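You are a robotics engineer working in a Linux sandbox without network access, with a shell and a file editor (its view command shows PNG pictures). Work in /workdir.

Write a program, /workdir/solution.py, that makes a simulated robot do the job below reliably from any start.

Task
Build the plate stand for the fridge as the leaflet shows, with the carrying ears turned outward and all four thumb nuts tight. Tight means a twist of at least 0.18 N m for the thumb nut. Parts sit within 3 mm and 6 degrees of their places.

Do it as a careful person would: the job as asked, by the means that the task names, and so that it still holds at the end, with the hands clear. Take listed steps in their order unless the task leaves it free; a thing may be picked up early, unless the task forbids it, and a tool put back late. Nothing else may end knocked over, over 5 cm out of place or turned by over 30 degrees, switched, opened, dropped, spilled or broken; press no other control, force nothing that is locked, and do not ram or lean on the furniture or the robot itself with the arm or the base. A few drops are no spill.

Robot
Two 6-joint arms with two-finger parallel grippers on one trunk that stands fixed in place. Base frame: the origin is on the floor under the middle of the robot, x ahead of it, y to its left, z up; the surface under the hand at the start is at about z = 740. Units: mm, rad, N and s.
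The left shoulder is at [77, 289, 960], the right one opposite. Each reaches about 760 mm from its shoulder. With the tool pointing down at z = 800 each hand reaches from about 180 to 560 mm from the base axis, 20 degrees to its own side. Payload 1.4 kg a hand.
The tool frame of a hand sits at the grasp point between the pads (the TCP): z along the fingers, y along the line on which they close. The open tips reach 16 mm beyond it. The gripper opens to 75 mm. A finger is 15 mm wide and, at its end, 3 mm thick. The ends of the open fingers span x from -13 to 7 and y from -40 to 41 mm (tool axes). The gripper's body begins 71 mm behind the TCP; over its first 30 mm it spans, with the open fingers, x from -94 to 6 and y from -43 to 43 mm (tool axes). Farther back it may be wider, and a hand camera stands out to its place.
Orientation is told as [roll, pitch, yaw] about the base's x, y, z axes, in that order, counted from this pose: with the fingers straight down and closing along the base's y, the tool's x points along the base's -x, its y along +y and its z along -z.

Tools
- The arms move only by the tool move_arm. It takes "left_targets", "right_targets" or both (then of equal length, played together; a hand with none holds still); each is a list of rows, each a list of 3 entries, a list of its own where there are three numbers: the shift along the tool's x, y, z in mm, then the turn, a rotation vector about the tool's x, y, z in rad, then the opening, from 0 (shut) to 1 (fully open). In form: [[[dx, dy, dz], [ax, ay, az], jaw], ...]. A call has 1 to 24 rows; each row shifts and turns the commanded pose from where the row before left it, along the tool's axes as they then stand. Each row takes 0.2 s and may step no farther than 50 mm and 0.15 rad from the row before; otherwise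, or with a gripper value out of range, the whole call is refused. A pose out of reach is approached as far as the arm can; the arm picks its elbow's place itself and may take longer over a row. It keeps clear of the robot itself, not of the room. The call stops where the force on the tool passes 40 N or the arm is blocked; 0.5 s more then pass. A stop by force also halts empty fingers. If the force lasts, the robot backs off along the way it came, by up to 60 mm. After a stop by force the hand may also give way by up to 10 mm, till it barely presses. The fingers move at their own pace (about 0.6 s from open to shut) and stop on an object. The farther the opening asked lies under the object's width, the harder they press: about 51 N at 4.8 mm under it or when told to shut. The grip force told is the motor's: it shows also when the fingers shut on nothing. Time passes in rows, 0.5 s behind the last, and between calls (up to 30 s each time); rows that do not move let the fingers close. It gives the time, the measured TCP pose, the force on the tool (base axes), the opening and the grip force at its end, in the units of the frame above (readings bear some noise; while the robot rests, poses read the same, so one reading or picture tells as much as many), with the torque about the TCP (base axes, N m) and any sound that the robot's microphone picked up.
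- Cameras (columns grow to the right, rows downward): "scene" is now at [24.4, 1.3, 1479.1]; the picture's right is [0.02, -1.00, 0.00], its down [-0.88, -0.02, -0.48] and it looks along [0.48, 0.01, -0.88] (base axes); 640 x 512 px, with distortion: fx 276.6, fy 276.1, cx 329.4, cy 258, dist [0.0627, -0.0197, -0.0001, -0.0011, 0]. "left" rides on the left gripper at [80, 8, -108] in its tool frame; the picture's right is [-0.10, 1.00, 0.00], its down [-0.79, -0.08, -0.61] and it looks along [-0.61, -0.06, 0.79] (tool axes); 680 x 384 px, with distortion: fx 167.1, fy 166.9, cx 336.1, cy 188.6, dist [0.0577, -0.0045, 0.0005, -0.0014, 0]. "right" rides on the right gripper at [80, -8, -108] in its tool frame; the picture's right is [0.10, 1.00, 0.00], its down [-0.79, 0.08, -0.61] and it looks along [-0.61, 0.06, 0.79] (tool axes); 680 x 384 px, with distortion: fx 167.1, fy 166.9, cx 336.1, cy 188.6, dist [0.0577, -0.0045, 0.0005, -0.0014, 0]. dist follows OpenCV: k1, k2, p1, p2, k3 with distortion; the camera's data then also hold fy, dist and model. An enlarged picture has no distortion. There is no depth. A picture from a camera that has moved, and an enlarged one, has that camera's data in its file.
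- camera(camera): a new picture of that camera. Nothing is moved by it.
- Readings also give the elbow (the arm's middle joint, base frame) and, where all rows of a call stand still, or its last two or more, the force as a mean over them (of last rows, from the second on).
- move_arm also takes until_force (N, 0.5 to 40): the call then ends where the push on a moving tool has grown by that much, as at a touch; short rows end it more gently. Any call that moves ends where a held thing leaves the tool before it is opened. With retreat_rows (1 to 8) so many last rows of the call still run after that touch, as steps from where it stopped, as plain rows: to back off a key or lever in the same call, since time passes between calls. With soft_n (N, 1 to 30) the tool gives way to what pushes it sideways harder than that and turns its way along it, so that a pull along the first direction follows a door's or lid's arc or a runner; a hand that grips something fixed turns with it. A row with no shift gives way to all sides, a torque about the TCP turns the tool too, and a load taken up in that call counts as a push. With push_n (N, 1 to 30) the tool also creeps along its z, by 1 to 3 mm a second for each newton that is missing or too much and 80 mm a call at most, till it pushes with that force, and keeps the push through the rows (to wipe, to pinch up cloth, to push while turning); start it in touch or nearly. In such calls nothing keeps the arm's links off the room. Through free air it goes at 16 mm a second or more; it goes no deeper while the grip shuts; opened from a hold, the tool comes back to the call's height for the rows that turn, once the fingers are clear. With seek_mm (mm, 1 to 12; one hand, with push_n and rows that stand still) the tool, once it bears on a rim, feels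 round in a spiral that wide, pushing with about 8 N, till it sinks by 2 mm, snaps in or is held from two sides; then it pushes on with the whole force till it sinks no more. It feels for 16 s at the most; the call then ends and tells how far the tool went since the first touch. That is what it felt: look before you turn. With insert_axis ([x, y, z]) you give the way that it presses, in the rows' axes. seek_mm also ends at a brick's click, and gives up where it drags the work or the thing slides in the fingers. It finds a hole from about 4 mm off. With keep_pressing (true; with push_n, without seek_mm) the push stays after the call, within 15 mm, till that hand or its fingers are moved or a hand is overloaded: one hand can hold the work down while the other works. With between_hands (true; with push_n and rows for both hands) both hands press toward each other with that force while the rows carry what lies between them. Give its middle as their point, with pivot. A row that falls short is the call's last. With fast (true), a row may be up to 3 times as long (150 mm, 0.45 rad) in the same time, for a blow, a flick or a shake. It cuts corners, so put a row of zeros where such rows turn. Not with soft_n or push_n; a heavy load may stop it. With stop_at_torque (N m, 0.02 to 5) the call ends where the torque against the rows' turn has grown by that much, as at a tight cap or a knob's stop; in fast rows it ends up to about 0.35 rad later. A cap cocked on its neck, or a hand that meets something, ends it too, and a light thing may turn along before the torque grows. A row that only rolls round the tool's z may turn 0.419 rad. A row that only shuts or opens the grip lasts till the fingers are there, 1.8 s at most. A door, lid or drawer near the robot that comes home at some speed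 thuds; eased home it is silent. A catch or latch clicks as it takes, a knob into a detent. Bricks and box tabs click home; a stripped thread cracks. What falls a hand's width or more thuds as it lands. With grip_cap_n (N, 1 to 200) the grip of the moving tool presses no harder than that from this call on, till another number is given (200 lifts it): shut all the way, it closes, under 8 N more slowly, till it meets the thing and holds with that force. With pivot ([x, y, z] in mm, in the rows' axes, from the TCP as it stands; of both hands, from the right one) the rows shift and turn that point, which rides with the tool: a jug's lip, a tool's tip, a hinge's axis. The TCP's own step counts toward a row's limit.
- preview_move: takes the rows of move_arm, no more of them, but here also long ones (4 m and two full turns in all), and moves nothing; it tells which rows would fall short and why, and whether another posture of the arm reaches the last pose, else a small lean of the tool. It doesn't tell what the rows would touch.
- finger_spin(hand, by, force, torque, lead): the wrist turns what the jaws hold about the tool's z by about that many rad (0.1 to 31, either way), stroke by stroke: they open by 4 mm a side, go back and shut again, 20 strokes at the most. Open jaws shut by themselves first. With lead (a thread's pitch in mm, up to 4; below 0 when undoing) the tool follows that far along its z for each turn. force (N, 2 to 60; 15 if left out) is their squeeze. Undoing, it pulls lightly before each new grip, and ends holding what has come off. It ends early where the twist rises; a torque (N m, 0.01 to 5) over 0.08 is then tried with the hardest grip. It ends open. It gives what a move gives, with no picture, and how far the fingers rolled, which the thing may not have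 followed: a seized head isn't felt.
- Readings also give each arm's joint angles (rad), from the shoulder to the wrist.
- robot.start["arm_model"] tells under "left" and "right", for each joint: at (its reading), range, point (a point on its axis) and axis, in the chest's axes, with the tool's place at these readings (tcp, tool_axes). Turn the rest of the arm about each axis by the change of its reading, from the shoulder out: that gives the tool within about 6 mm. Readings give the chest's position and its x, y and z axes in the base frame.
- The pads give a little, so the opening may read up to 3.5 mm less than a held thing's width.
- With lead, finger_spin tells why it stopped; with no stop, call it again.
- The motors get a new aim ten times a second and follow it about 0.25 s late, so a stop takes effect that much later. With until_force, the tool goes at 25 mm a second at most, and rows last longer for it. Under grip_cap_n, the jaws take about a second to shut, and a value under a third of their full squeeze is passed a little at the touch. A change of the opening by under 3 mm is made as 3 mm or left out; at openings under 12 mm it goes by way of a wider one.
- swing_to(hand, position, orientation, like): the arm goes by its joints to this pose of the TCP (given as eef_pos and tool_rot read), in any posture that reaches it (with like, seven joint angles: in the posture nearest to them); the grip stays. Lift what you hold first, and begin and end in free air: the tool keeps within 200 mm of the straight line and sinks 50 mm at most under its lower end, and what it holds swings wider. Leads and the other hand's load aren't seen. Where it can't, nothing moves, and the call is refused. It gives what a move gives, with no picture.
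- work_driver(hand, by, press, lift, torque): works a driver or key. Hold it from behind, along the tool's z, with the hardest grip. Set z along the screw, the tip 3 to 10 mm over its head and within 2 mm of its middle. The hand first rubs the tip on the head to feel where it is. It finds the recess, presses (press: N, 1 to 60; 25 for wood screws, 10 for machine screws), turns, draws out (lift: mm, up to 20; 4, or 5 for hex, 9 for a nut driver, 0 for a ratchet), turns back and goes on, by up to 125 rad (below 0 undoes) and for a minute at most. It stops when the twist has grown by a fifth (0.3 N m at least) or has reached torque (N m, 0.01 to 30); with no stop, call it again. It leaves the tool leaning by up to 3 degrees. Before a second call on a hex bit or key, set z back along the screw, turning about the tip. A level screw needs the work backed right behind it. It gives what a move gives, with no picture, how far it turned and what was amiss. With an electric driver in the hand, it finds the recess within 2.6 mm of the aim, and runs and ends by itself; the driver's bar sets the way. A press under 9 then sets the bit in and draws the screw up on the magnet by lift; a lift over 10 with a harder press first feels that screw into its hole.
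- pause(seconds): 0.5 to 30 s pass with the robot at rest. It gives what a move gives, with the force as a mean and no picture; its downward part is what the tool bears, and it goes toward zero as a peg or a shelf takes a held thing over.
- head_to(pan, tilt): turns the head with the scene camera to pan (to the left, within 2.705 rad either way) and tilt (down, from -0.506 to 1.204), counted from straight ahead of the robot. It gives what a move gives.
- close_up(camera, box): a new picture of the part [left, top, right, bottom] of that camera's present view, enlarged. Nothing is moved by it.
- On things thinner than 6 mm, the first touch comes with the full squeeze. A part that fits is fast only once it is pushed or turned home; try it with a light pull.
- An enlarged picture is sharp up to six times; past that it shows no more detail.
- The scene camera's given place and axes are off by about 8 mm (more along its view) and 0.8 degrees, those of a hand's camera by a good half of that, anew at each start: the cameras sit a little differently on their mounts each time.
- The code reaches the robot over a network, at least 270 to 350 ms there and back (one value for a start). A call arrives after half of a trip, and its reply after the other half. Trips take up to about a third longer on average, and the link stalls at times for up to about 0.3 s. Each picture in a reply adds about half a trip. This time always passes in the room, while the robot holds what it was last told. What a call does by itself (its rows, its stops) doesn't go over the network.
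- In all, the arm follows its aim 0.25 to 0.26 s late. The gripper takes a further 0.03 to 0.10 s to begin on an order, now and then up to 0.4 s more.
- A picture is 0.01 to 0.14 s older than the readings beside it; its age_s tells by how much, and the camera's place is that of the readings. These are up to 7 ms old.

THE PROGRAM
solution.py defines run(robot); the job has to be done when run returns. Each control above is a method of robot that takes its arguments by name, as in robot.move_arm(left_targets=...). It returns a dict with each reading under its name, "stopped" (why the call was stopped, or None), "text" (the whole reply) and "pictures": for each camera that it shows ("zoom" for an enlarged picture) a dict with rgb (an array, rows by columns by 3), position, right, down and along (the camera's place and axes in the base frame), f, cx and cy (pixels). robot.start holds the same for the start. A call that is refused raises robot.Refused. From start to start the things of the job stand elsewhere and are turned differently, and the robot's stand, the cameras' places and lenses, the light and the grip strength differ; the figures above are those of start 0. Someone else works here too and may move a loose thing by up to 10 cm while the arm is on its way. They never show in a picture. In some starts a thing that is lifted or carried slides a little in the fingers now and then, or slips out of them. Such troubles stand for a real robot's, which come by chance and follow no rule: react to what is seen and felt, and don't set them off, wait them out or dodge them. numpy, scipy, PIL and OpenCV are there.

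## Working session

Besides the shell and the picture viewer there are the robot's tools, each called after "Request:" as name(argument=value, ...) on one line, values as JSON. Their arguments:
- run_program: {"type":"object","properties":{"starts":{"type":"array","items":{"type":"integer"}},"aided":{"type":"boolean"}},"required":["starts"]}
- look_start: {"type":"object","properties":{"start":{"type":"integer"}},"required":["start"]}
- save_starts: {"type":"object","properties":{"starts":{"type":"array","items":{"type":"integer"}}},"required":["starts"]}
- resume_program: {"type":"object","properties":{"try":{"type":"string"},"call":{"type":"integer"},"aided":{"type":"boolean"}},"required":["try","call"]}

Start 0 reads:
time: 0.0
left_eef_pos: [323.3, 94.1, 967.4]
left_tool_rot: [-0.002, -0.016, -0.001]
left_contact_force: [-0.4, -0.3, -0.4]
left_wrist_torque: [0.01, -0.02, 0.0]
left_opening: 74.9
left_gripper_force: 0.0
left_joint angles: [0.593, 0.367, 0.0, 1.438, 1.325, 1.578, 0.592]
left_elbow: [154.7, 235.9, 1207.2]
right_eef_pos: [287.1, -168.8, 1017.0]
right_tool_rot: [0.013, -0.004, 0.002]
right_contact_force: [0.1, 0.5, -0.1]
right_wrist_torque: [0.01, -0.02, -0.01]
right_opening: 74.9
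right_gripper_force: 0.1
right_joint angles: [0.445, 0.112, 0.0, 1.56, 1.461, 1.559, 0.443]
right_elbow: [104.0, -279.0, 1221.9]
chest position: [0.0, 0.0, 959.9]
chest axes: [[1.0, 0.0, 0.0], [0.0, 1.0, 0.0], [0.0, 0.0, 1.0]]
head pan, tilt: [0.019, 1.066]
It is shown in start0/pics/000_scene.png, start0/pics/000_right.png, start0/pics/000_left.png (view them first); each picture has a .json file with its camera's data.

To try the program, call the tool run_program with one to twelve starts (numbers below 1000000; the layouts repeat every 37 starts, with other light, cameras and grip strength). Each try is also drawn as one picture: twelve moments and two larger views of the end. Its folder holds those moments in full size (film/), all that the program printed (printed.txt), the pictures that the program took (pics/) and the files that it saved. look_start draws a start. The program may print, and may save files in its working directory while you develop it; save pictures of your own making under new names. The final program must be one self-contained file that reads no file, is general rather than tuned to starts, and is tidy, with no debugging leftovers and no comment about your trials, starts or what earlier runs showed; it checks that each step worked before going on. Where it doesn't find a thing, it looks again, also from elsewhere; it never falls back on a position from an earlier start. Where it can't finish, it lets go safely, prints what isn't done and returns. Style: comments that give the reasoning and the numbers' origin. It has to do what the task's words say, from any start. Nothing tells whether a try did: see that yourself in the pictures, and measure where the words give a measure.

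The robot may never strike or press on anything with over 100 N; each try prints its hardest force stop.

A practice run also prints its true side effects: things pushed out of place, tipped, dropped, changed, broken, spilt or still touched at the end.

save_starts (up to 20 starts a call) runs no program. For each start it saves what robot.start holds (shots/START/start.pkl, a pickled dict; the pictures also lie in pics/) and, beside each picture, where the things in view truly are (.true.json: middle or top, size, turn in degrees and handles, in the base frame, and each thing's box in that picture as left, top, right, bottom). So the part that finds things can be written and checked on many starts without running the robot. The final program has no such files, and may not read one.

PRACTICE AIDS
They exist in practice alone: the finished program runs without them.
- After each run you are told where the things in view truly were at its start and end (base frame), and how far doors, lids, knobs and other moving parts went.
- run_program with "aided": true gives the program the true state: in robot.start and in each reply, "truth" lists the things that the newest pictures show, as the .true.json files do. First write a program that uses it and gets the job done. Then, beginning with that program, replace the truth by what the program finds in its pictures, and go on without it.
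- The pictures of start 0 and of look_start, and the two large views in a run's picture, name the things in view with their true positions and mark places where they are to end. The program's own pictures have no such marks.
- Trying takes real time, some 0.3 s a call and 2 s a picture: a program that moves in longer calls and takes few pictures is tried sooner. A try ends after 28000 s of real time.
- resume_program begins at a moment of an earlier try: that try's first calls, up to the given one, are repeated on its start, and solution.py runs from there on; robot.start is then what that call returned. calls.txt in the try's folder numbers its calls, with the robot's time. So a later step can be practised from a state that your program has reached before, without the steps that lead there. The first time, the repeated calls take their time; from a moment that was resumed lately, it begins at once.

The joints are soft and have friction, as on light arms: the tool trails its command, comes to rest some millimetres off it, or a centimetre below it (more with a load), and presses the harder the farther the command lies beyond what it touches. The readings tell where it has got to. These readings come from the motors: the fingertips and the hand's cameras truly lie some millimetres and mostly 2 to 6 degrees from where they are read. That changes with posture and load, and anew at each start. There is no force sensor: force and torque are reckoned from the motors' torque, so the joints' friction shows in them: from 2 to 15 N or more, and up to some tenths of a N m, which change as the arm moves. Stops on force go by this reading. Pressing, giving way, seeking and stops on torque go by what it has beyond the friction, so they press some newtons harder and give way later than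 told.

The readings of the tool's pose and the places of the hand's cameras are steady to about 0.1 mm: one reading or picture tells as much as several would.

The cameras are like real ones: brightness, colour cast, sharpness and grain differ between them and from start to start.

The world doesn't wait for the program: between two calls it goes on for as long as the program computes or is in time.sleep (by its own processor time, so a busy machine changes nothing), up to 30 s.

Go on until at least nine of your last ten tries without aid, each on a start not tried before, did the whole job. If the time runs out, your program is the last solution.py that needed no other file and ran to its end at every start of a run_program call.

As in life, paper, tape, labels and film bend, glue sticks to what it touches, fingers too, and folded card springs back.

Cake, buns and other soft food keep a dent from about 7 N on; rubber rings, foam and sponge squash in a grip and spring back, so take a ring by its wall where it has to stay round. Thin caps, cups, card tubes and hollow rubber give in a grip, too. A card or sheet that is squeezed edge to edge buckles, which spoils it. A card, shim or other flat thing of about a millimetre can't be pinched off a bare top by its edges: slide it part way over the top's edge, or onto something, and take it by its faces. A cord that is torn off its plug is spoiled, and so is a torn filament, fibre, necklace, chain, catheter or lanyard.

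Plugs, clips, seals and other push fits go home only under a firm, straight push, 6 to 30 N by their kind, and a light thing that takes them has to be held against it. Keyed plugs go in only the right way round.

```bash
cd /workdir; ls -laR . | head -50; for f in start0/pics/*.json; do echo $f; cat $f; echo; done; nproc; free -g; python3 -c "import numpy, scipy, cv2, PIL; print(numpy.__version__, scipy.__version__, cv2.__version__, PIL.__version__)"; python3 --version
```

```text
.:
total 16
drwxr-xr-x  4 agent agent 4096 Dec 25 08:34 .
drwxr-xr-x 22 root  root  4096 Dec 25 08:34 ..
drwxr-xr-x  2 agent agent 4096 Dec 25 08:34 pics
drwxr-xr-x  3 agent agent 4096 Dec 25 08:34 start0

./pics:
total 8
drwxr-xr-x 2 agent agent 4096 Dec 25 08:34 .
drwxr-xr-x 4 agent agent 4096 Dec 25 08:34 ..

./start0:
total 12
drwxr-xr-x 3 agent agent 4096 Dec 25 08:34 .
drwxr-xr-x 4 agent agent 4096 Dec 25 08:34 ..
drwxr-xr-x 2 agent agent 4096 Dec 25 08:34 pics

./start0/pics:
total 1220
drwxr-xr-x 2 agent agent   4096 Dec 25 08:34 .
drwxr-xr-x 3 agent agent   4096 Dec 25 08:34 ..
-rw-r--r-- 1 agent agent    276 Jan  1  1970 000_left.json
-rw-r--r-- 1 agent agent 334511 Jan  1  1970 000_left.png
-rw-r--r-- 1 agent agent    275 Jan  1  1970 000_right.json
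-rw-r--r-- 1 agent agent 403204 Jan  1  1970 000_right.png
-rw-r--r-- 1 agent agent    273 Jan  1  1970 000_scene.json
-rw-r--r-- 1 agent agent 484050 Jan  1  1970 000_scene.png
start0/pics/000_left.json
{"position": [241.5, 103.1, 1074.9], "right": [0.0996, 0.995, -0.0008], "down": [0.7773, -0.0774, 0.6243], "along": [0.6211, -0.0629, -0.7812], "f": 167.1, "cx": 336.1, "cy": 188.6, "fy": 166.9, "dist": [0.0577, -0.0045, 0.0005, -0.0014, 0], "model": "radial", "age_s": 0.128}
start0/pics/000_right.json
{"position": [208.1, -178.3, 1124.9], "right": [-0.0995, 0.995, 0.0141], "down": [0.7848, 0.0697, 0.6158], "along": [0.6117, 0.0724, -0.7878], "f": 167.1, "cx": 336.1, "cy": 188.6, "fy": 166.9, "dist": [0.0577, -0.0045, 0.0005, -0.0014, 0], "model": "radial", "age_s": 0.129}
start0/pics/000_scene.json
{"position": [24.4, 1.3, 1479.1], "right": [0.0193, -0.9998, 0.0], "down": [-0.8756, -0.0169, -0.4827], "along": [0.4826, 0.0093, -0.8758], "f": 276.6, "cx": 329.4, "cy": 258.0, "fy": 276.1, "dist": [0.0627, -0.0197, -0.0001, -0.0011, 0], "model": "radial", "age_s": 0.125}
2
               total        used        free      shared  buff/cache   available
Mem:               3           0           3           0           0           3
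Swap:              0           0           0
2.3.5 1.16.1 4.12.0 12.3.0
Python 3.13.15
```

View /workdir/start0/pics/000_scene.png

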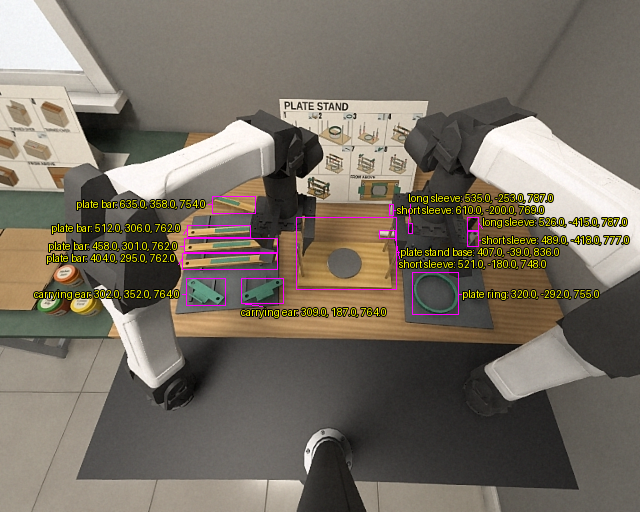

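View /workdir/start0/pics/000_right.png

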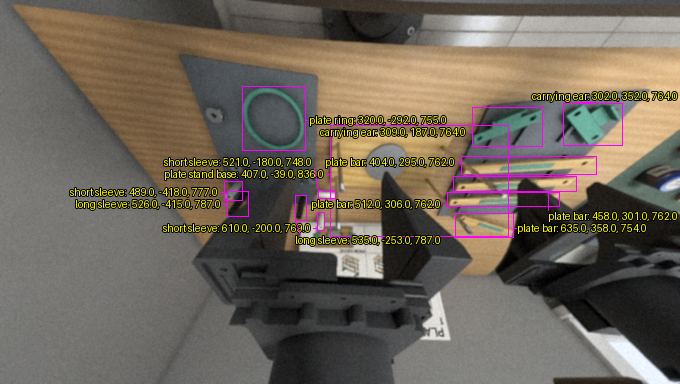

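View /workdir/start0/pics/000_left.png

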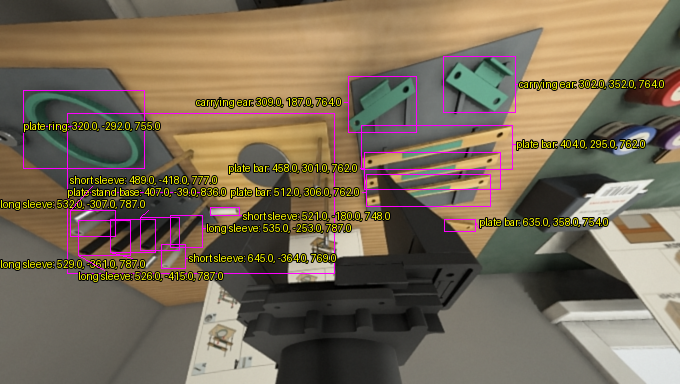

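Request:
save_starts(starts=[0,1,2,3,4,5,6,7,8,9,10,11,12,13,14,15,16,17,18,19])

```text
shots/0: start.pkl, pics/000_scene.true.json, pics/000_right.true.json, pics/000_left.true.json
shots/1: start.pkl, pics/000_scene.true.json, pics/000_right.true.json, pics/000_left.true.json
shots/2: start.pkl, pics/000_scene.true.json, pics/000_right.true.json, pics/000_left.true.json
shots/3: start.pkl, pics/000_scene.true.json, pics/000_right.true.json, pics/000_left.true.json
shots/4: start.pkl, pics/000_scene.true.json, pics/000_right.true.json, pics/000_left.true.json
shots/5: start.pkl, pics/000_scene.true.json, pics/000_right.true.json, pics/000_left.true.json
shots/6: start.pkl, pics/000_scene.true.json, pics/000_right.true.json, pics/000_left.true.json
shots/7: start.pkl, pics/000_scene.true.json, pics/000_right.true.json, pics/000_left.true.json
shots/8: start.pkl, pics/000_scene.true.json, pics/000_right.true.json, pics/000_left.true.json
shots/9: start.pkl, pics/000_scene.true.json, pics/000_right.true.json, pics/000_left.true.json
shots/10: start.pkl, pics/000_scene.true.json, pics/000_right.true.json, pics/000_left.true.json
shots/11: start.pkl, pics/000_scene.true.json, pics/000_right.true.json, pics/000_left.true.json
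shots/12: start.pkl, pics/000_scene.true.json, pics/000_right.true.json, pics/000_left.true.json
shots/13: start.pkl, pics/000_scene.true.json, pics/000_right.true.json, pics/000_left.true.json
shots/14: start.pkl, pics/000_scene.true.json, pics/000_right.true.json, pics/000_left.true.json
shots/15: start.pkl, pics/000_scene.true.json, pics/000_right.true.json, pics/000_left.true.json
shots/16: start.pkl, pics/000_scene.true.json, pics/000_right.true.json, pics/000_left.true.json
shots/17: start.pkl, pics/000_scene.true.json, pics/000_right.true.json, pics/000_left.true.json
shots/18: start.pkl, pics/000_scene.true.json, pics/000_right.true.json, pics/000_left.true.json
shots/19: start.pkl, pics/000_scene.true.json, pics/000_right.true.json, pics/000_left.true.json
```

Request:
look_start(start=1)

```text
time: 0.0
left_eef_pos: [272.2, 34.3, 1001.7]
left_tool_rot: [0.002, -0.012, -0.007]
left_contact_force: [0.2, 0.0, 0.5]
left_wrist_torque: [-0.02, 0.01, -0.03]
left_opening: 75.0
left_gripper_force: 0.0
left_joint angles: [0.81, 0.38, 0.0, 1.283, 1.471, 1.581, 0.801]
left_elbow: [140.8, 214.9, 1205.1]
right_eef_pos: [354.3, -309.4, 968.3]
right_tool_rot: [0.01, -0.012, 0.013]
right_contact_force: [0.0, 0.2, 0.6]
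right_wrist_torque: [0.01, -0.01, -0.02]
right_opening: 75.0
right_gripper_force: 0.1
right_joint angles: [-0.031, 0.243, 0.0, 1.595, 1.292, 1.56, -0.045]
right_elbow: [144.0, -303.0, 1216.0]
chest position: [-0.2, 0.0, 960.2]
chest axes: [[1.0, 0.0, 0.0], [0.0, 1.0, 0.0], [0.0, 0.0, 1.0]]
head pan, tilt: [-0.01, 1.004]
pictures: runs/002_start1/pics/000_scene.png, runs/002_start1/pics/000_right.png, runs/002_start1/pics/000_left.png
```

```bash
cd /workdir; cat shots/0/pics/000_scene.true.json; echo; cat shots/0/pics/000_left.true.json | head -c 6000; echo; python3 -c "
import pickle
d=pickle.load(open('shots/0/start.pkl','rb'))
for k,v in d.items():
    if k=='pictures':
        for c,p in v.items(): print(c,{kk:(vv if kk!='rgb' else vv.shape) for kk,vv in p.items()})
    else: print(k,repr(v))
"
```

```text
{"time_s": 0.0, "things": [{"name": "plate stand base", "centre": [407.0, -39.0, 836.0], "size": [270.0, 150.0, 192.0], "yaw": -90.0, "tilt": 0, "foot_top_z": [740.0, 932.0], "box": [296, 217, 396, 289]}, {"name": "plate ring", "centre": [320.0, -292.0, 755.0], "size": [120.0, 120.0, 14.0], "yaw": -95.0, "tilt": 0, "foot_top_z": [748.0, 762.0], "box": [412, 272, 458, 314]}, {"name": "plate bar", "centre": [404.0, 295.0, 762.0], "size": [270.0, 24.0, 12.0], "yaw": -84.0, "tilt": 0, "foot_top_z": [756.0, 768.0], "box": [182, 253, 277, 269]}, {"name": "plate bar", "centre": [458.0, 301.0, 762.0], "size": [270.0, 24.0, 12.0], "yaw": -84.0, "tilt": 0, "foot_top_z": [756.0, 768.0], "box": [184, 238, 277, 252]}, {"name": "plate bar", "centre": [512.0, 306.0, 762.0], "size": [270.0, 24.0, 12.0], "yaw": -84.0, "tilt": 0, "foot_top_z": [756.0, 768.0], "box": [187, 225, 250, 237]}, {"name": "plate bar", "centre": [635.0, 358.0, 754.0], "size": [270.0, 24.0, 12.0], "yaw": 70.0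, "tilt": 3, "foot_top_z": [740.0, 768.0], "box": [212, 196, 255, 213]}, {"name": "carrying ear", "centre": [302.0, 352.0, 764.0], "size": [114.0, 44.0, 16.0], "yaw": -120.0, "tilt": 0, "foot_top_z": [756.0, 772.0], "box": [186, 278, 225, 305]}, {"name": "carrying ear", "centre": [309.0, 187.0, 764.0], "size": [114.0, 44.0, 16.0], "yaw": -62.0, "tilt": 0, "foot_top_z": [756.0, 772.0], "box": [241, 278, 283, 303]}, {"name": "short sleeve", "centre": [610.0, -200.0, 769.0], "size": [18.0, 18.0, 58.0], "yaw": 52.0, "tilt": 0, "foot_top_z": [740.0, 798.0], "box": [389, 204, 393, 215]}, {"name": "long sleeve", "centre": [535.0, -253.0, 787.0], "size": [18.0, 18.0, 78.0], "yaw": -93.0, "tilt": 0, "foot_top_z": [748.0, 826.0], "box": [408, 223, 412, 233]}, {"name": "short sleeve", "centre": [521.0, -180.0, 748.0], "size": [18.0, 18.0, 58.0], "yaw": -5.0, "tilt": 90, "foot_top_z": [737.0, 760.0], "box": [379, 230, 395, 238]}, {"name": "long sleeve", "centre": [532.0, -307.0, 787.0], "size": [18.0, 18.0, 78.0], "yaw": -93.0, "tilt": 0, "foot_top_z": [748.0, 826.0]}, {"name": "short sleeve", "centre": [645.0, -364.0, 769.0], "size": [18.0, 18.0, 58.0], "yaw": -12.0, "tilt": 0, "foot_top_z": [740.0, 798.0]}, {"name": "long sleeve", "centre": [529.0, -361.0, 787.0], "size": [18.0, 18.0, 78.0], "yaw": -93.0, "tilt": 0, "foot_top_z": [748.0, 826.0]}, {"name": "short sleeve", "centre": [489.0, -418.0, 777.0], "size": [18.0, 18.0, 58.0], "yaw": 34.0, "tilt": 0, "foot_top_z": [748.0, 806.0], "box": [467, 231, 478, 246]}, {"name": "long sleeve", "centre": [526.0, -415.0, 787.0], "size": [18.0, 18.0, 78.0], "yaw": -93.0, "tilt": 0, "foot_top_z": [748.0, 826.0], "box": [467, 217, 478, 230]}]}
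{"time_s": 0.0, "things": [{"name": "plate stand base", "centre": [407.0, -39.0, 836.0], "size": [270.0, 150.0, 192.0], "yaw": -90.0, "tilt": 0, "foot_top_z": [740.0, 932.0], "box": [67, 113, 334, 273]}, {"name": "plate ring", "centre": [320.0, -292.0, 755.0], "size": [120.0, 120.0, 14.0], "yaw": -95.0, "tilt": 0, "foot_top_z": [748.0, 762.0], "box": [23, 90, 144, 168]}, {"name": "plate bar", "centre": [404.0, 295.0, 762.0], "size": [270.0, 24.0, 12.0], "yaw": -84.0, "tilt": 0, "foot_top_z": [756.0, 768.0], "box": [361, 125, 512, 169]}, {"name": "plate bar", "centre": [458.0, 301.0, 762.0], "size": [270.0, 24.0, 12.0], "yaw": -84.0, "tilt": 0, "foot_top_z": [756.0, 768.0], "box": [364, 152, 500, 189]}, {"name": "plate bar", "centre": [512.0, 306.0, 762.0], "size": [270.0, 24.0, 12.0], "yaw": -84.0, "tilt": 0, "foot_top_z": [756.0, 768.0], "box": [366, 174, 490, 206]}, {"name": "plate bar", "centre": [635.0, 358.0, 754.0], "size": [270.0, 24.0, 12.0], "yaw": 70.0, "tilt": 3, "foot_top_z": [740.0, 768.0], "box": [444, 219, 475, 231]}, {"name": "carrying ear", "centre": [302.0, 352.0, 764.0], "size": [114.0, 44.0, 16.0], "yaw": -120.0, "tilt": 0, "foot_top_z": [756.0, 772.0], "box": [443, 56, 515, 112]}, {"name": "carrying ear", "centre": [309.0, 187.0, 764.0], "size": [114.0, 44.0, 16.0], "yaw": -62.0, "tilt": 0, "foot_top_z": [756.0, 772.0], "box": [348, 76, 416, 132]}, {"name": "short sleeve", "centre": [610.0, -200.0, 769.0], "size": [18.0, 18.0, 58.0], "yaw": 52.0, "tilt": 0, "foot_top_z": [740.0, 798.0]}, {"name": "long sleeve", "centre": [535.0, -253.0, 787.0], "size": [18.0, 18.0, 78.0], "yaw": -93.0, "tilt": 0, "foot_top_z": [748.0, 826.0], "box": [170, 215, 202, 247]}, {"name": "short sleeve", "centre": [521.0, -180.0, 748.0], "size": [18.0, 18.0, 58.0], "yaw": -5.0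, "tilt": 90, "foot_top_z": [737.0, 760.0], "box": [210, 207, 239, 215]}, {"name": "long sleeve", "centre": [532.0, -307.0, 787.0], "size": [18.0, 18.0, 78.0], "yaw": -93.0, "tilt": 0, "foot_top_z": [748.0, 826.0], "box": [140, 217, 179, 250]}, {"name": "short sleeve", "centre": [645.0, -364.0, 769.0], "size": [18.0, 18.0, 58.0], "yaw": -12.0, "tilt": 0, "foot_top_z": [740.0, 798.0], "box": [161, 244, 185, 268]}, {"name": "long sleeve", "centre": [529.0, -361.0, 787.0], "size": [18.0, 18.0, 78.0], "yaw": -93.0, "tilt": 0, "foot_top_z": [748.0, 826.0], "box": [110, 219, 155, 252]}, {"name": "short sleeve", "centre": [489.0, -418.0, 777.0], "size": [18.0, 18.0, 58.0], "yaw": 34.0, "tilt": 0, "foot_top_z": [748.0, 806.0], "box": [70, 210, 115, 236]}, {"name": "long sleeve", "centre": [526.0, -415.0, 787.0], "size": [18.0, 18.0, 78.0], "yaw": -93.0, "tilt": 0, "foot_top_z": [748.0, 826.0], "box": [78, 220, 130, 255]}]}
stopped None
text 'time: 0.0\nleft_eef_pos: [323.3, 94.1, 967.4]\nleft_tool_rot: [-0.002, -0.016, -0.001]\nleft_contact_force: [-0.4, -0.3, -0.4]\nleft_wrist_torque: [0.01, -0.02, 0.0]\nleft_opening: 74.9\nleft_gripper_force: 0.0\nleft_joint angles: [0.593, 0.367, 0.0, 1.438, 1.325, 1.578, 0.592]\nleft_elbow: [154.7, 235.9, 1207.2]\nright_eef_pos: [287.1, -168.8, 1017.0]\nright_tool_rot: [0.013, -0.004, 0.002]\nright_contact_force: [0.1, 0.5, -0.1]\nright_wrist_torque: [0.01, -0.02, -0.01]\nright_opening: 74.9\nright_gripper_force: 0.1\nright_joint angles: [0.445, 0.112, 0.0, 1.56, 1.461, 1.559, 0.443]\nright_elbow: [104.0, -279.0, 1221.9]\nchest position: [0.0, 0.0, 959.9]\nchest axes: [[1.0, 0.0, 0.0], [0.0, 1.0, 0.0], [0.0, 0.0, 1.0]]\nhead pan, tilt: [0.019, 1.066]'
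time 0.0
left_eef_pos [323.3, 94.1, 967.4]
left_tool_rot [-0.002, -0.016, -0.001]
left_contact_force [-0.4, -0.3, -0.4]
left_wrist_torque [0.01, -0.02, 0.0]
left_opening 74.9
left_gripper_force 0.0
left_joint angles [0.593, 0.367, 0.0, 1.438, 1.325, 1.578, 0.592]
left_elbow [154.7, 235.9, 1207.2]
right_eef_pos [287.1, -168.8, 1017.0]
right_tool_rot [0.013, -0.004, 0.002]
right_contact_force [0.1, 0.5, -0.1]
right_wrist_torque [0.01, -0.02, -0.01]
right_opening 74.9
right_gripper_force 0.1
right_joint angles [0.445, 0.112, 0.0, 1.56, 1.461, 1.559, 0.443]
right_elbow [104.0, -279.0, 1221.9]
chest position [0.0, 0.0, 959.9]
chest axes [[1.0, 0.0, 0.0], [0.0, 1.0, 0.0], [0.0, 0.0, 1.0]]
head pan, tilt [0.019, 1.066]
scene {'position': array([2.4400e+01, 1.3000e+00, 1.4791e+03]), 'right': array([ 0.0193, -0.9998,  0.    ]), 'down': array([-0.8756, -0.0169, -0.4827]), 'along': array([ 0.4826,  0.0093, -0.8758]), 'f': 276.6, 'cx': 329.4, 'cy': 258.0, 'fy': 276.1, 'dist': array([ 0.0627, -0.0197, -0.0001, -0.0011,  0.    ]), 'model': 'radial', 'age_s': 0.125, 'rgb': (512, 640, 3)}
right {'position': array([ 208.1, -178.3, 1124.9]), 'right': array([-0.0995,  0.995 ,  0.0141]), 'down': array([0.7848, 0.0697, 0.6158]), 'along': array([ 0.6117,  0.0724, -0.7878]), 'f': 167.1, 'cx': 336.1, 'cy': 188.6, 'fy': 166.9, 'dist': array([ 0.0577, -0.0045,  0.0005, -0.0014,  0.    ]), 'model': 'radial', 'age_s': 0.129, 'rgb': (384, 680, 3)}
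left {'position': array([ 241.5,  103.1, 1074.9]), 'right': array([ 9.96e-02,  9.95e-01, -8.00e-04]), 'down': array([ 0.7773, -0.0774,  0.6243]), 'along': array([ 0.6211, -0.0629, -0.7812]), 'f': 167.1, 'cx': 336.1, 'cy': 188.6, 'fy': 166.9, 'dist': array([ 0.0577, -0.0045,  0.0005, -0.0014,  0.    ]), 'model': 'radial', 'age_s': 0.128, 'rgb': (384, 680, 3)}
arm_model {'left': {'at': [0.59359, 0.366, 0.0, 1.43728, 1.32436, 1.5776, 0.59097], 'range': [[-2.58309, 3.01942], [-1.53589, 2.05949], [0.0, 0.0], [0.03491, 3.05433], [-1.53589, 1.53589], [0.03491, 3.10669], [-2.05949, 2.05949]], 'point': [[60.0, 300.0, -40.9], [76.6, 288.8, 0.0], [76.6, 288.8, 0.0], [154.9, 236.0, 246.5], [364.0, 94.9, 248.5], [397.6, 72.2, 175.0], [365.4, 94.3, 139.2]], 'axis': [[0.0, 0.0, -1.0], [0.5593, 0.829, 0.0], [0.0, 0.0, 0.0], [0.5593, 0.829, 0.0], [0.5593, 0.829, 0.0], [0.8289, -0.5592, 0.0139], [-0.0154, 0.0021, 0.9999]], 'slides': [False, False, False, False, False, False, False], 'tcp': [323.4, 94.1, 7.5], 'tool_axes': [[-0.9999, 0.0024, -0.0154], [0.0025, 1.0, -0.0021], [0.0154, -0.0021, -0.9999]]}, 'right': {'at': [0.44454, 0.11118, 0.0, 1.56067, 1.46084, 1.55893, 0.44296], 'range': [[-2.58309, 3.01942], [-1.53589, 2.05949], [0.0, 0.0], [0.03491, 3.05433], [-1.53589, 1.53589], [0.03491, 3.10669], [-2.05949, 2.05949]], 'point': [[60.0, -300.0, -40.9], [78.0, -291.4, 0.0], [78.0, -291.4, 0.0], [104.5, -278.8, 262.4], [330.0, -171.4, 297.4], [366.3, -154.1, 223.7], [330.7, -170.6, 188.1]], 'axis': [[0.0, 0.0, 1.0], [-0.43, 0.9028, 0.0], [0.0, 0.0, 0.0], [-0.43, 0.9028, 0.0], [-0.43, 0.9028, 0.0], [-0.9028, -0.43, -0.009], [0.003, 0.0146, -0.9999]], 'slides': [False, False, False, False, False, False, False], 'tcp': [287.1, -168.7, 56.9], 'tool_axes': [[-1.0, -0.0014, -0.0031], [-0.0015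, 0.9999, 0.0146], [0.003, 0.0146, -0.9999]]}}
```

View /workdir/runs/002_start1/pics/000_scene.png

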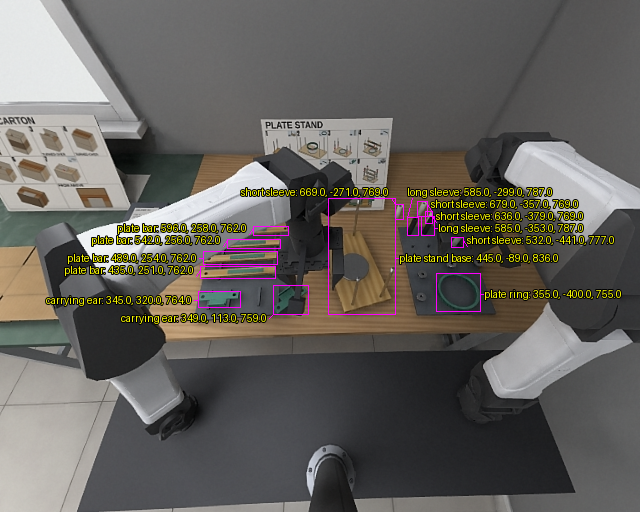

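```bash
cd /workdir; cat > solution.py <<'EOF'
import numpy as np
from PIL import Image
def run(robot):
    print(type(robot), [a for a in dir(robot) if not a.startswith('__')])
    r = robot.move_arm(left_targets=[[[15,40,-10],[0,0,0],1]]*8, right_targets=[[[10,-35,-5],[0,0,0],1]]*8)
    print(r['text'])
    print(r.keys(), r['pictures'].keys())
    r = robot.camera(camera='scene')
    print(r['text'])
    for i,box in enumerate([[275,95,435,210],[275,95,355,160],[355,95,435,160],[275,140,355,205],[355,140,435,205],[290,190,410,295],[175,190,290,315],[395,190,500,330]]):
        r = robot.close_up(camera='scene', box=box)
        print(r['text'])
        p=r['pictures']['zoom']
        print({k:(v if k!='rgb' else v.shape) for k,v in p.items()})
EOF
```

```text
(no output)
```

Request:
run_program(starts=[0])

```text
start 0: the program ran to its end; ended at 7 s after 10 calls; force stops 0; side effects: none; picture: runs/003_start0/film.png
truly, at the start (base frame, mm): plate stand base middle [407.0, -39.0, 836.0], turned -90.0 degrees; plate ring middle [320.0, -292.0, 755.0], turned -95.0 degrees; plate bar middle [404.0, 295.0, 762.0], turned -84.0 degrees; plate bar middle [458.0, 301.0, 762.0], turned -84.0 degrees; plate bar middle [512.0, 306.0, 762.0], turned -84.0 degrees; plate bar middle [635.0, 358.0, 754.0], turned 70.0 degrees; carrying ear middle [302.0, 352.0, 764.0], turned -120.0 degrees; carrying ear middle [309.0, 187.0, 764.0], turned -62.0 degrees; short sleeve middle [610.0, -200.0, 769.0], turned 52.0 degrees; long sleeve middle [535.0, -253.0, 787.0], turned -93.0 degrees; short sleeve middle [521.0, -180.0, 748.0], turned -5.0 degrees; long sleeve middle [532.0, -307.0, 787.0], turned -93.0 degrees; short sleeve middle [645.0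, -364.0, 769.0], turned -12.0 degrees; long sleeve middle [529.0, -361.0, 787.0], turned -93.0 degrees; short sleeve middle [489.0, -418.0, 777.0], turned 34.0 degrees; long sleeve middle [526.0, -415.0, 787.0], turned -93.0 degrees
truly, at the end (base frame, mm): plate stand base middle [407.0, -39.0, 836.0], turned -90.0 degrees; plate ring middle [320.0, -292.0, 755.0], turned -95.0 degrees; plate bar middle [404.0, 295.0, 762.0], turned -84.0 degrees; plate bar middle [458.0, 301.0, 762.0], turned -84.0 degrees; plate bar middle [512.0, 306.0, 762.0], turned -84.0 degrees; plate bar middle [635.0, 358.0, 754.0], turned 70.0 degrees; carrying ear middle [302.0, 352.0, 764.0], turned -120.0 degrees; carrying ear middle [309.0, 187.0, 764.0], turned -62.0 degrees; short sleeve middle [610.0, -200.0, 769.0], turned 52.0 degrees; long sleeve middle [535.0, -253.0, 787.0], turned -93.0 degrees; short sleeve middle [521.0, -180.0, 748.0], turned -5.0 degrees; long sleeve middle [532.0, -307.0, 787.0], turned -93.0 degrees; short sleeve middle [645.0, -364.0, 769.0], turned -12.0 degrees; long sleeve middle [529.0, -361.0, 787.0], turned -93.0 degrees; short sleeve middle [489.0, -418.0, 777.0], turned 34.0 degrees; long sleeve middle [526.0, -415.0, 787.0], turned -93.0 degrees
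 cx and cy of its own
{'position': array([2.4400e+01, 1.3000e+00, 1.4791e+03]), 'right': array([ 0.0193, -0.9998,  0.    ]), 'down': array([-0.8756, -0.0169, -0.4827]), 'along': array([ 0.4826,  0.0093, -0.8758]), 'f': 1115.0, 'cx': 218.1, 'cy': 674.9, 'age_s': 0.11, 'rgb': (512, 640, 3)}
8.07 times; it has an f, cx and cy of its own
{'position': array([2.4400e+01, 1.3000e+00, 1.4791e+03]), 'right': array([ 0.0193, -0.9998,  0.    ]), 'down': array([-0.8756, -0.0169, -0.4827]), 'along': array([ 0.4826,  0.0093, -0.8758]), 'f': 2233.2, 'cx': 434.4, 'cy': 1295.2, 'age_s': 0.102, 'rgb': (512, 640, 3)}
8.07 times; it has an f, cx and cy of its own
{'position': array([2.4400e+01, 1.3000e+00, 1.4791e+03]), 'right': array([ 0.0193, -0.9998,  0.    ]), 'down': array([-0.8756, -0.0169, -0.4827]), 'along': array([ 0.4826,  0.0093, -0.8758]), 'f': 2231.0, 'cx': -201.9, 'cy': 1292.5, 'age_s': 0.129, 'rgb': (512, 640, 3)}
7.99 times; it has an f, cx and cy of its own
{'position': array([2.4400e+01, 1.3000e+00, 1.4791e+03]), 'right': array([ 0.0193, -0.9998,  0.    ]), 'down': array([-0.8756, -0.0169, -0.4827]), 'along': array([ 0.4826,  0.0093, -0.8758]), 'f': 2209.1, 'cx': 434.1, 'cy': 933.6, 'age_s': 0.104, 'rgb': (512, 640, 3)}
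7.96 times; it has an f, cx and cy of its own
{'position': array([2.4400e+01, 1.3000e+00, 1.4791e+03]), 'right': array([ 0.0193, -0.9998,  0.    ]), 'down': array([-0.8756, -0.0169, -0.4827]), 'along': array([ 0.4826,  0.0093, -0.8758]), 'f': 2201.0, 'cx': -197.4, 'cy': 930.1, 'age_s': 0.112, 'rgb': (512, 640, 3)}
4.88 times; it has an f, cx and cy of its own
{'position': array([2.4400e+01, 1.3000e+00, 1.4791e+03]), 'right': array([ 0.0193, -0.9998,  0.    ]), 'down': array([-0.8756, -0.0169, -0.4827]), 'along': array([ 0.4826,  0.0093, -0.8758]), 'f': 1350.3, 'cx': 220.0, 'cy': 331.3, 'age_s': 0.106, 'rgb': (512, 640, 3)}
4.11 times; it has an f, cx and cy of its own
{'position': array([2.4400e+01, 1.3000e+00, 1.4791e+03]), 'right': array([ 0.0193, -0.9998,  0.    ]), 'down': array([-0.8756, -0.0169, -0.4827]), 'along': array([ 0.4826,  0.0093, -0.8758]), 'f': 1135.8, 'cx': 711.6, 'cy': 278.3, 'age_s': 0.107, 'rgb': (512, 640, 3)}
3.67 times; it has an f, cx and cy of its own
{'position': array([2.4400e+01, 1.3000e+00, 1.4791e+03]), 'right': array([ 0.0193, -0.9998,  0.    ]), 'down': array([-0.8756, -0.0169, -0.4827]), 'along': array([ 0.4826,  0.0093, -0.8758]), 'f': 1016.2, 'cx': -107.7, 'cy': 248.7, 'age_s': 0.125, 'rgb': (512, 640, 3)}
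```

```bash
cd /workdir; ls -R runs/003_start0; cat runs/003_start0/printed.txt | head -40; cat runs/003_start0/calls.txt
```

```text
runs/003_start0:
calls.txt
film
film.png
pics
printed.txt
solution.py

runs/003_start0/film:
00_0s.png
01_0s.png
02_0s.png
03_2s.png
04_2s.png
05_2s.png
06_2s.png
07_2s.png
08_2s.png
09_7s.png
10_7s.png
11_7s.png

runs/003_start0/pics:
000_left.json
000_left.png
000_right.json
000_right.png
000_scene.json
000_scene.png
002_scene.json
002_scene.png
003_zoom.json
003_zoom.png
004_zoom.json
004_zoom.png
005_zoom.json
005_zoom.png
006_zoom.json
006_zoom.png
007_zoom.json
007_zoom.png
008_zoom.json
008_zoom.png
009_zoom.json
009_zoom.png
010_zoom.json
010_zoom.png
<class '__main__.Robot'> ['Refused', '_answer', '_n', 'start']
time: 1.7
left_eef_pos: [251.3, 294.4, 1015.2]
left_tool_rot: [0.009, -0.024, 0.001]
left_contact_force: [1.2, -0.7, 1.5]
left_wrist_torque: [0.05, -0.03, 0.02]
left_opening: 74.9
left_gripper_force: 0.1
left_joint angles: [0.03, -0.152, 0.0, 1.822, 1.449, 1.581, 0.031]
left_elbow: [40.0, 300.9, 1221.1]
right_eef_pos: [251.1, -311.9, 1031.5]
right_tool_rot: [0.004, -0.007, -0.004]
right_contact_force: [2.0, 1.0, 0.6]
right_wrist_torque: [-0.06, -0.03, -0.03]
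right_opening: 74.9
right_gripper_force: 0.0
right_joint angles: [-0.054, -0.127, 0.0, 1.738, 1.524, 1.567, -0.051]
right_elbow: [45.9, -298.9, 1222.0]
right hand out of reach, approached as far as the arm can: row 5 (row 5: joint 4 at its end (1 is at the shoulder); short by 38.0 mm and 0.0 rad)
left joints allow a turn about the tool's z of: [2.269, -2.094]
right joints allow a turn about the tool's z of: [0.873, -0.698]
chest position: [0.0, 0.0, 959.9]
chest axes: [[1.0, 0.0, 0.0], [0.0, 1.0, 0.0], [0.0, 0.0, 1.0]]
head pan, tilt: [0.019, 1.066]
dict_keys(['stopped', 'text', 'time', 'left_eef_pos', 'left_tool_rot', 'left_contact_force', 'left_wrist_torque', 'left_opening', 'left_gripper_force', 'left_joint angles', 'left_elbow', 'right_eef_pos', 'right_tool_rot', 'right_contact_force', 'right_wrist_torque', 'right_opening', 'right_gripper_force', 'right_joint angles', 'right_elbow', 'right hand out of reach, approached as far as the arm can', "left joints allow a turn about the tool's z of", "right joints allow a turn about the tool's z of", 'chest position', 'chest axes', 'head pan, tilt', 'pictures']) dict_keys([])
taken
4.03 times; it has an f, cx and cy of its own
{'position': array([2.4400e+01, 1.3000e+00, 1.4791e+03]), 'right': array([ 0.0193, -0.9998,  0.    ]), 'down': array([-0.8756, -0.0169, -0.4827]), 'along': array([ 0.4826,  0.0093, -0.8758]), 'f': 1115.0, 'cx': 218.1, 'cy': 674.9, 'age_s': 0.11, 'rgb': (512, 640, 3)}
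8.07 times; it has an f, cx and cy of its own
{'position': array([2.4400e+01, 1.3000e+00, 1.4791e+03]), 'right': array([ 0.0193, -0.9998,  0.    ]), 'down': array([-0.8756, -0.0169, -0.4827]), 'along': array([ 0.4826,  0.0093, -0.8758]), 'f': 2233.2, 'cx': 434.4, 'cy': 1295.2, 'age_s': 0.102, 'rgb': (512, 640, 3)}
8.07 times; it has an f, cx and cy of its own
{'position': array([2.4400e+01, 1.3000e+00, 1.4791e+03]), 'right': array([ 0.0193, -0.9998,  0.    ]), 'down': array([-0.8756, -0.0169, -0.4827]), 'along': array([ 0.4826,  0.0093, -0.8758]), 'f': 2231.0, 'cx': -201.9, 'cy': 1292.5, 'age_s': 0.129, 'rgb': (512, 640, 3)}
7.99 times; it has an f, cx and cy of its own
{'position': array([2.4400e+01, 1.3000e+00, 1.4791e+03]), 'right': array([ 0.0193, -0.9998,  0.    ]), 'down': array([-0.8756, -0.0169, -0.4827]), 'along': array([ 0.4826,  0.0093, -0.8758]), 'f': 2209.1, 'cx': 434.1, 'cy': 933.6, 'age_s': 0.104, 'rgb': (512, 640, 3)}
7.96 times; it has an f, cx and cy of its own
{'position': array([2.4400e+01, 1.3000e+00, 1.4791e+03]), 'right': array([ 0.0193, -0.9998,  0.    ]), 'down': array([-0.8756, -0.0169, -0.4827]), 'along': array([ 0.4826,  0.0093, -0.8758]), 'f': 2201.0, 'cx': -197.4, 'cy': 930.1, 'age_s': 0.112, 'rgb': (512, 640, 3)}
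4.88 times; it has an f, cx and cy of its own
{'position': array([2.4400e+01, 1.3000e+00, 1.4791e+03]), 'right': array([ 0.0193, -0.9998,  0.    ]), 'down': array([-0.8756, -0.0169, -0.4827]), 'along': array([ 0.4826,  0.0093, -0.8758]), 'f': 1350.3, 'cx': 220.0, 'cy': 331.3, 'age_s': 0.106, 'rgb': (512, 640, 3)}
4.11 times; it has an f, cx and cy of its own
{'position': array([2.4400e+01, 1.3000e+00, 1.4791e+03]), 'right': array([ 0.0193, -0.9998,  0.    ]), 'down': array([-0.8756, -0.0169, -0.4827]), 'along': array([ 0.4826,  0.0093, -0.8758]), 'f': 1135.8, 'cx': 711.6, 'cy': 278.3, 'age_s': 0.107, 'rgb': (512, 640, 3)}
1 1.7 s move_arm
2 2.1 s camera
3 2.7 s close_up
4 3.3 s close_up
5 3.8 s close_up
6 4.4 s close_up
7 4.9 s close_up
8 5.5 s close_up
9 6.1 s close_up
10 6.6 s close_up
```

View /workdir/runs/003_start0/film.png

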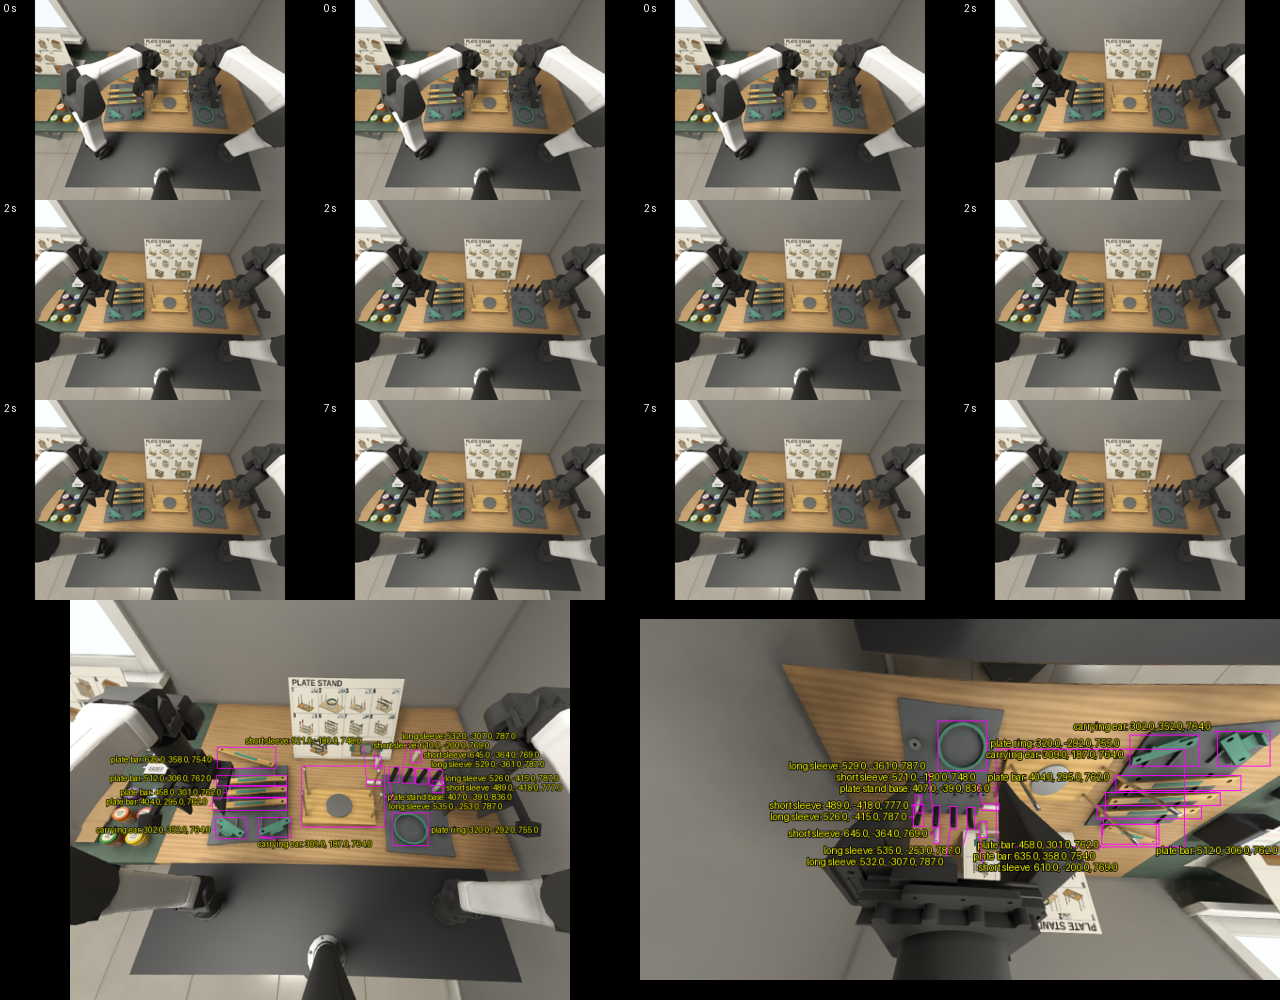

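View /workdir/runs/003_start0/pics/003_zoom.png

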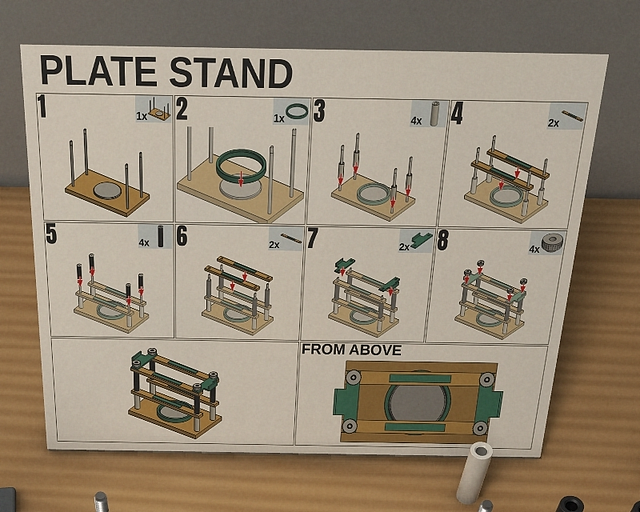

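```bash
cd /workdir; mkdir -p tmp; cat > mont.py <<'EOF'
import sys
from PIL import Image
def mont(files,out,cols=2,scale=1.0):
    ims=[Image.open(f).convert('RGB') for f in files]
    ims=[i.resize((int(i.width*scale),int(i.height*scale)),Image.LANCZOS) for i in ims]
    w=max(i.width for i in ims);h=max(i.height for i in ims)
    rows=(len(ims)+cols-1)//cols
    M=Image.new('RGB',(w*cols,h*rows))
    for k,i in enumerate(ims): M.paste(i,((k%cols)*w,(k//cols)*h))
    M.save(out)
if __name__=='__main__':
    mont(sys.argv[4:],sys.argv[1],int(sys.argv[2]),float(sys.argv[3]))
EOF
python3 mont.py tmp/a.png 2 1 runs/003_start0/pics/00[4-7]_zoom.png; python3 mont.py tmp/b.png 2 1 runs/003_start0/pics/00[8-9]_zoom.png runs/003_start0/pics/010_zoom.png runs/003_start0/pics/002_scene.png
```

```text
(no output)
```

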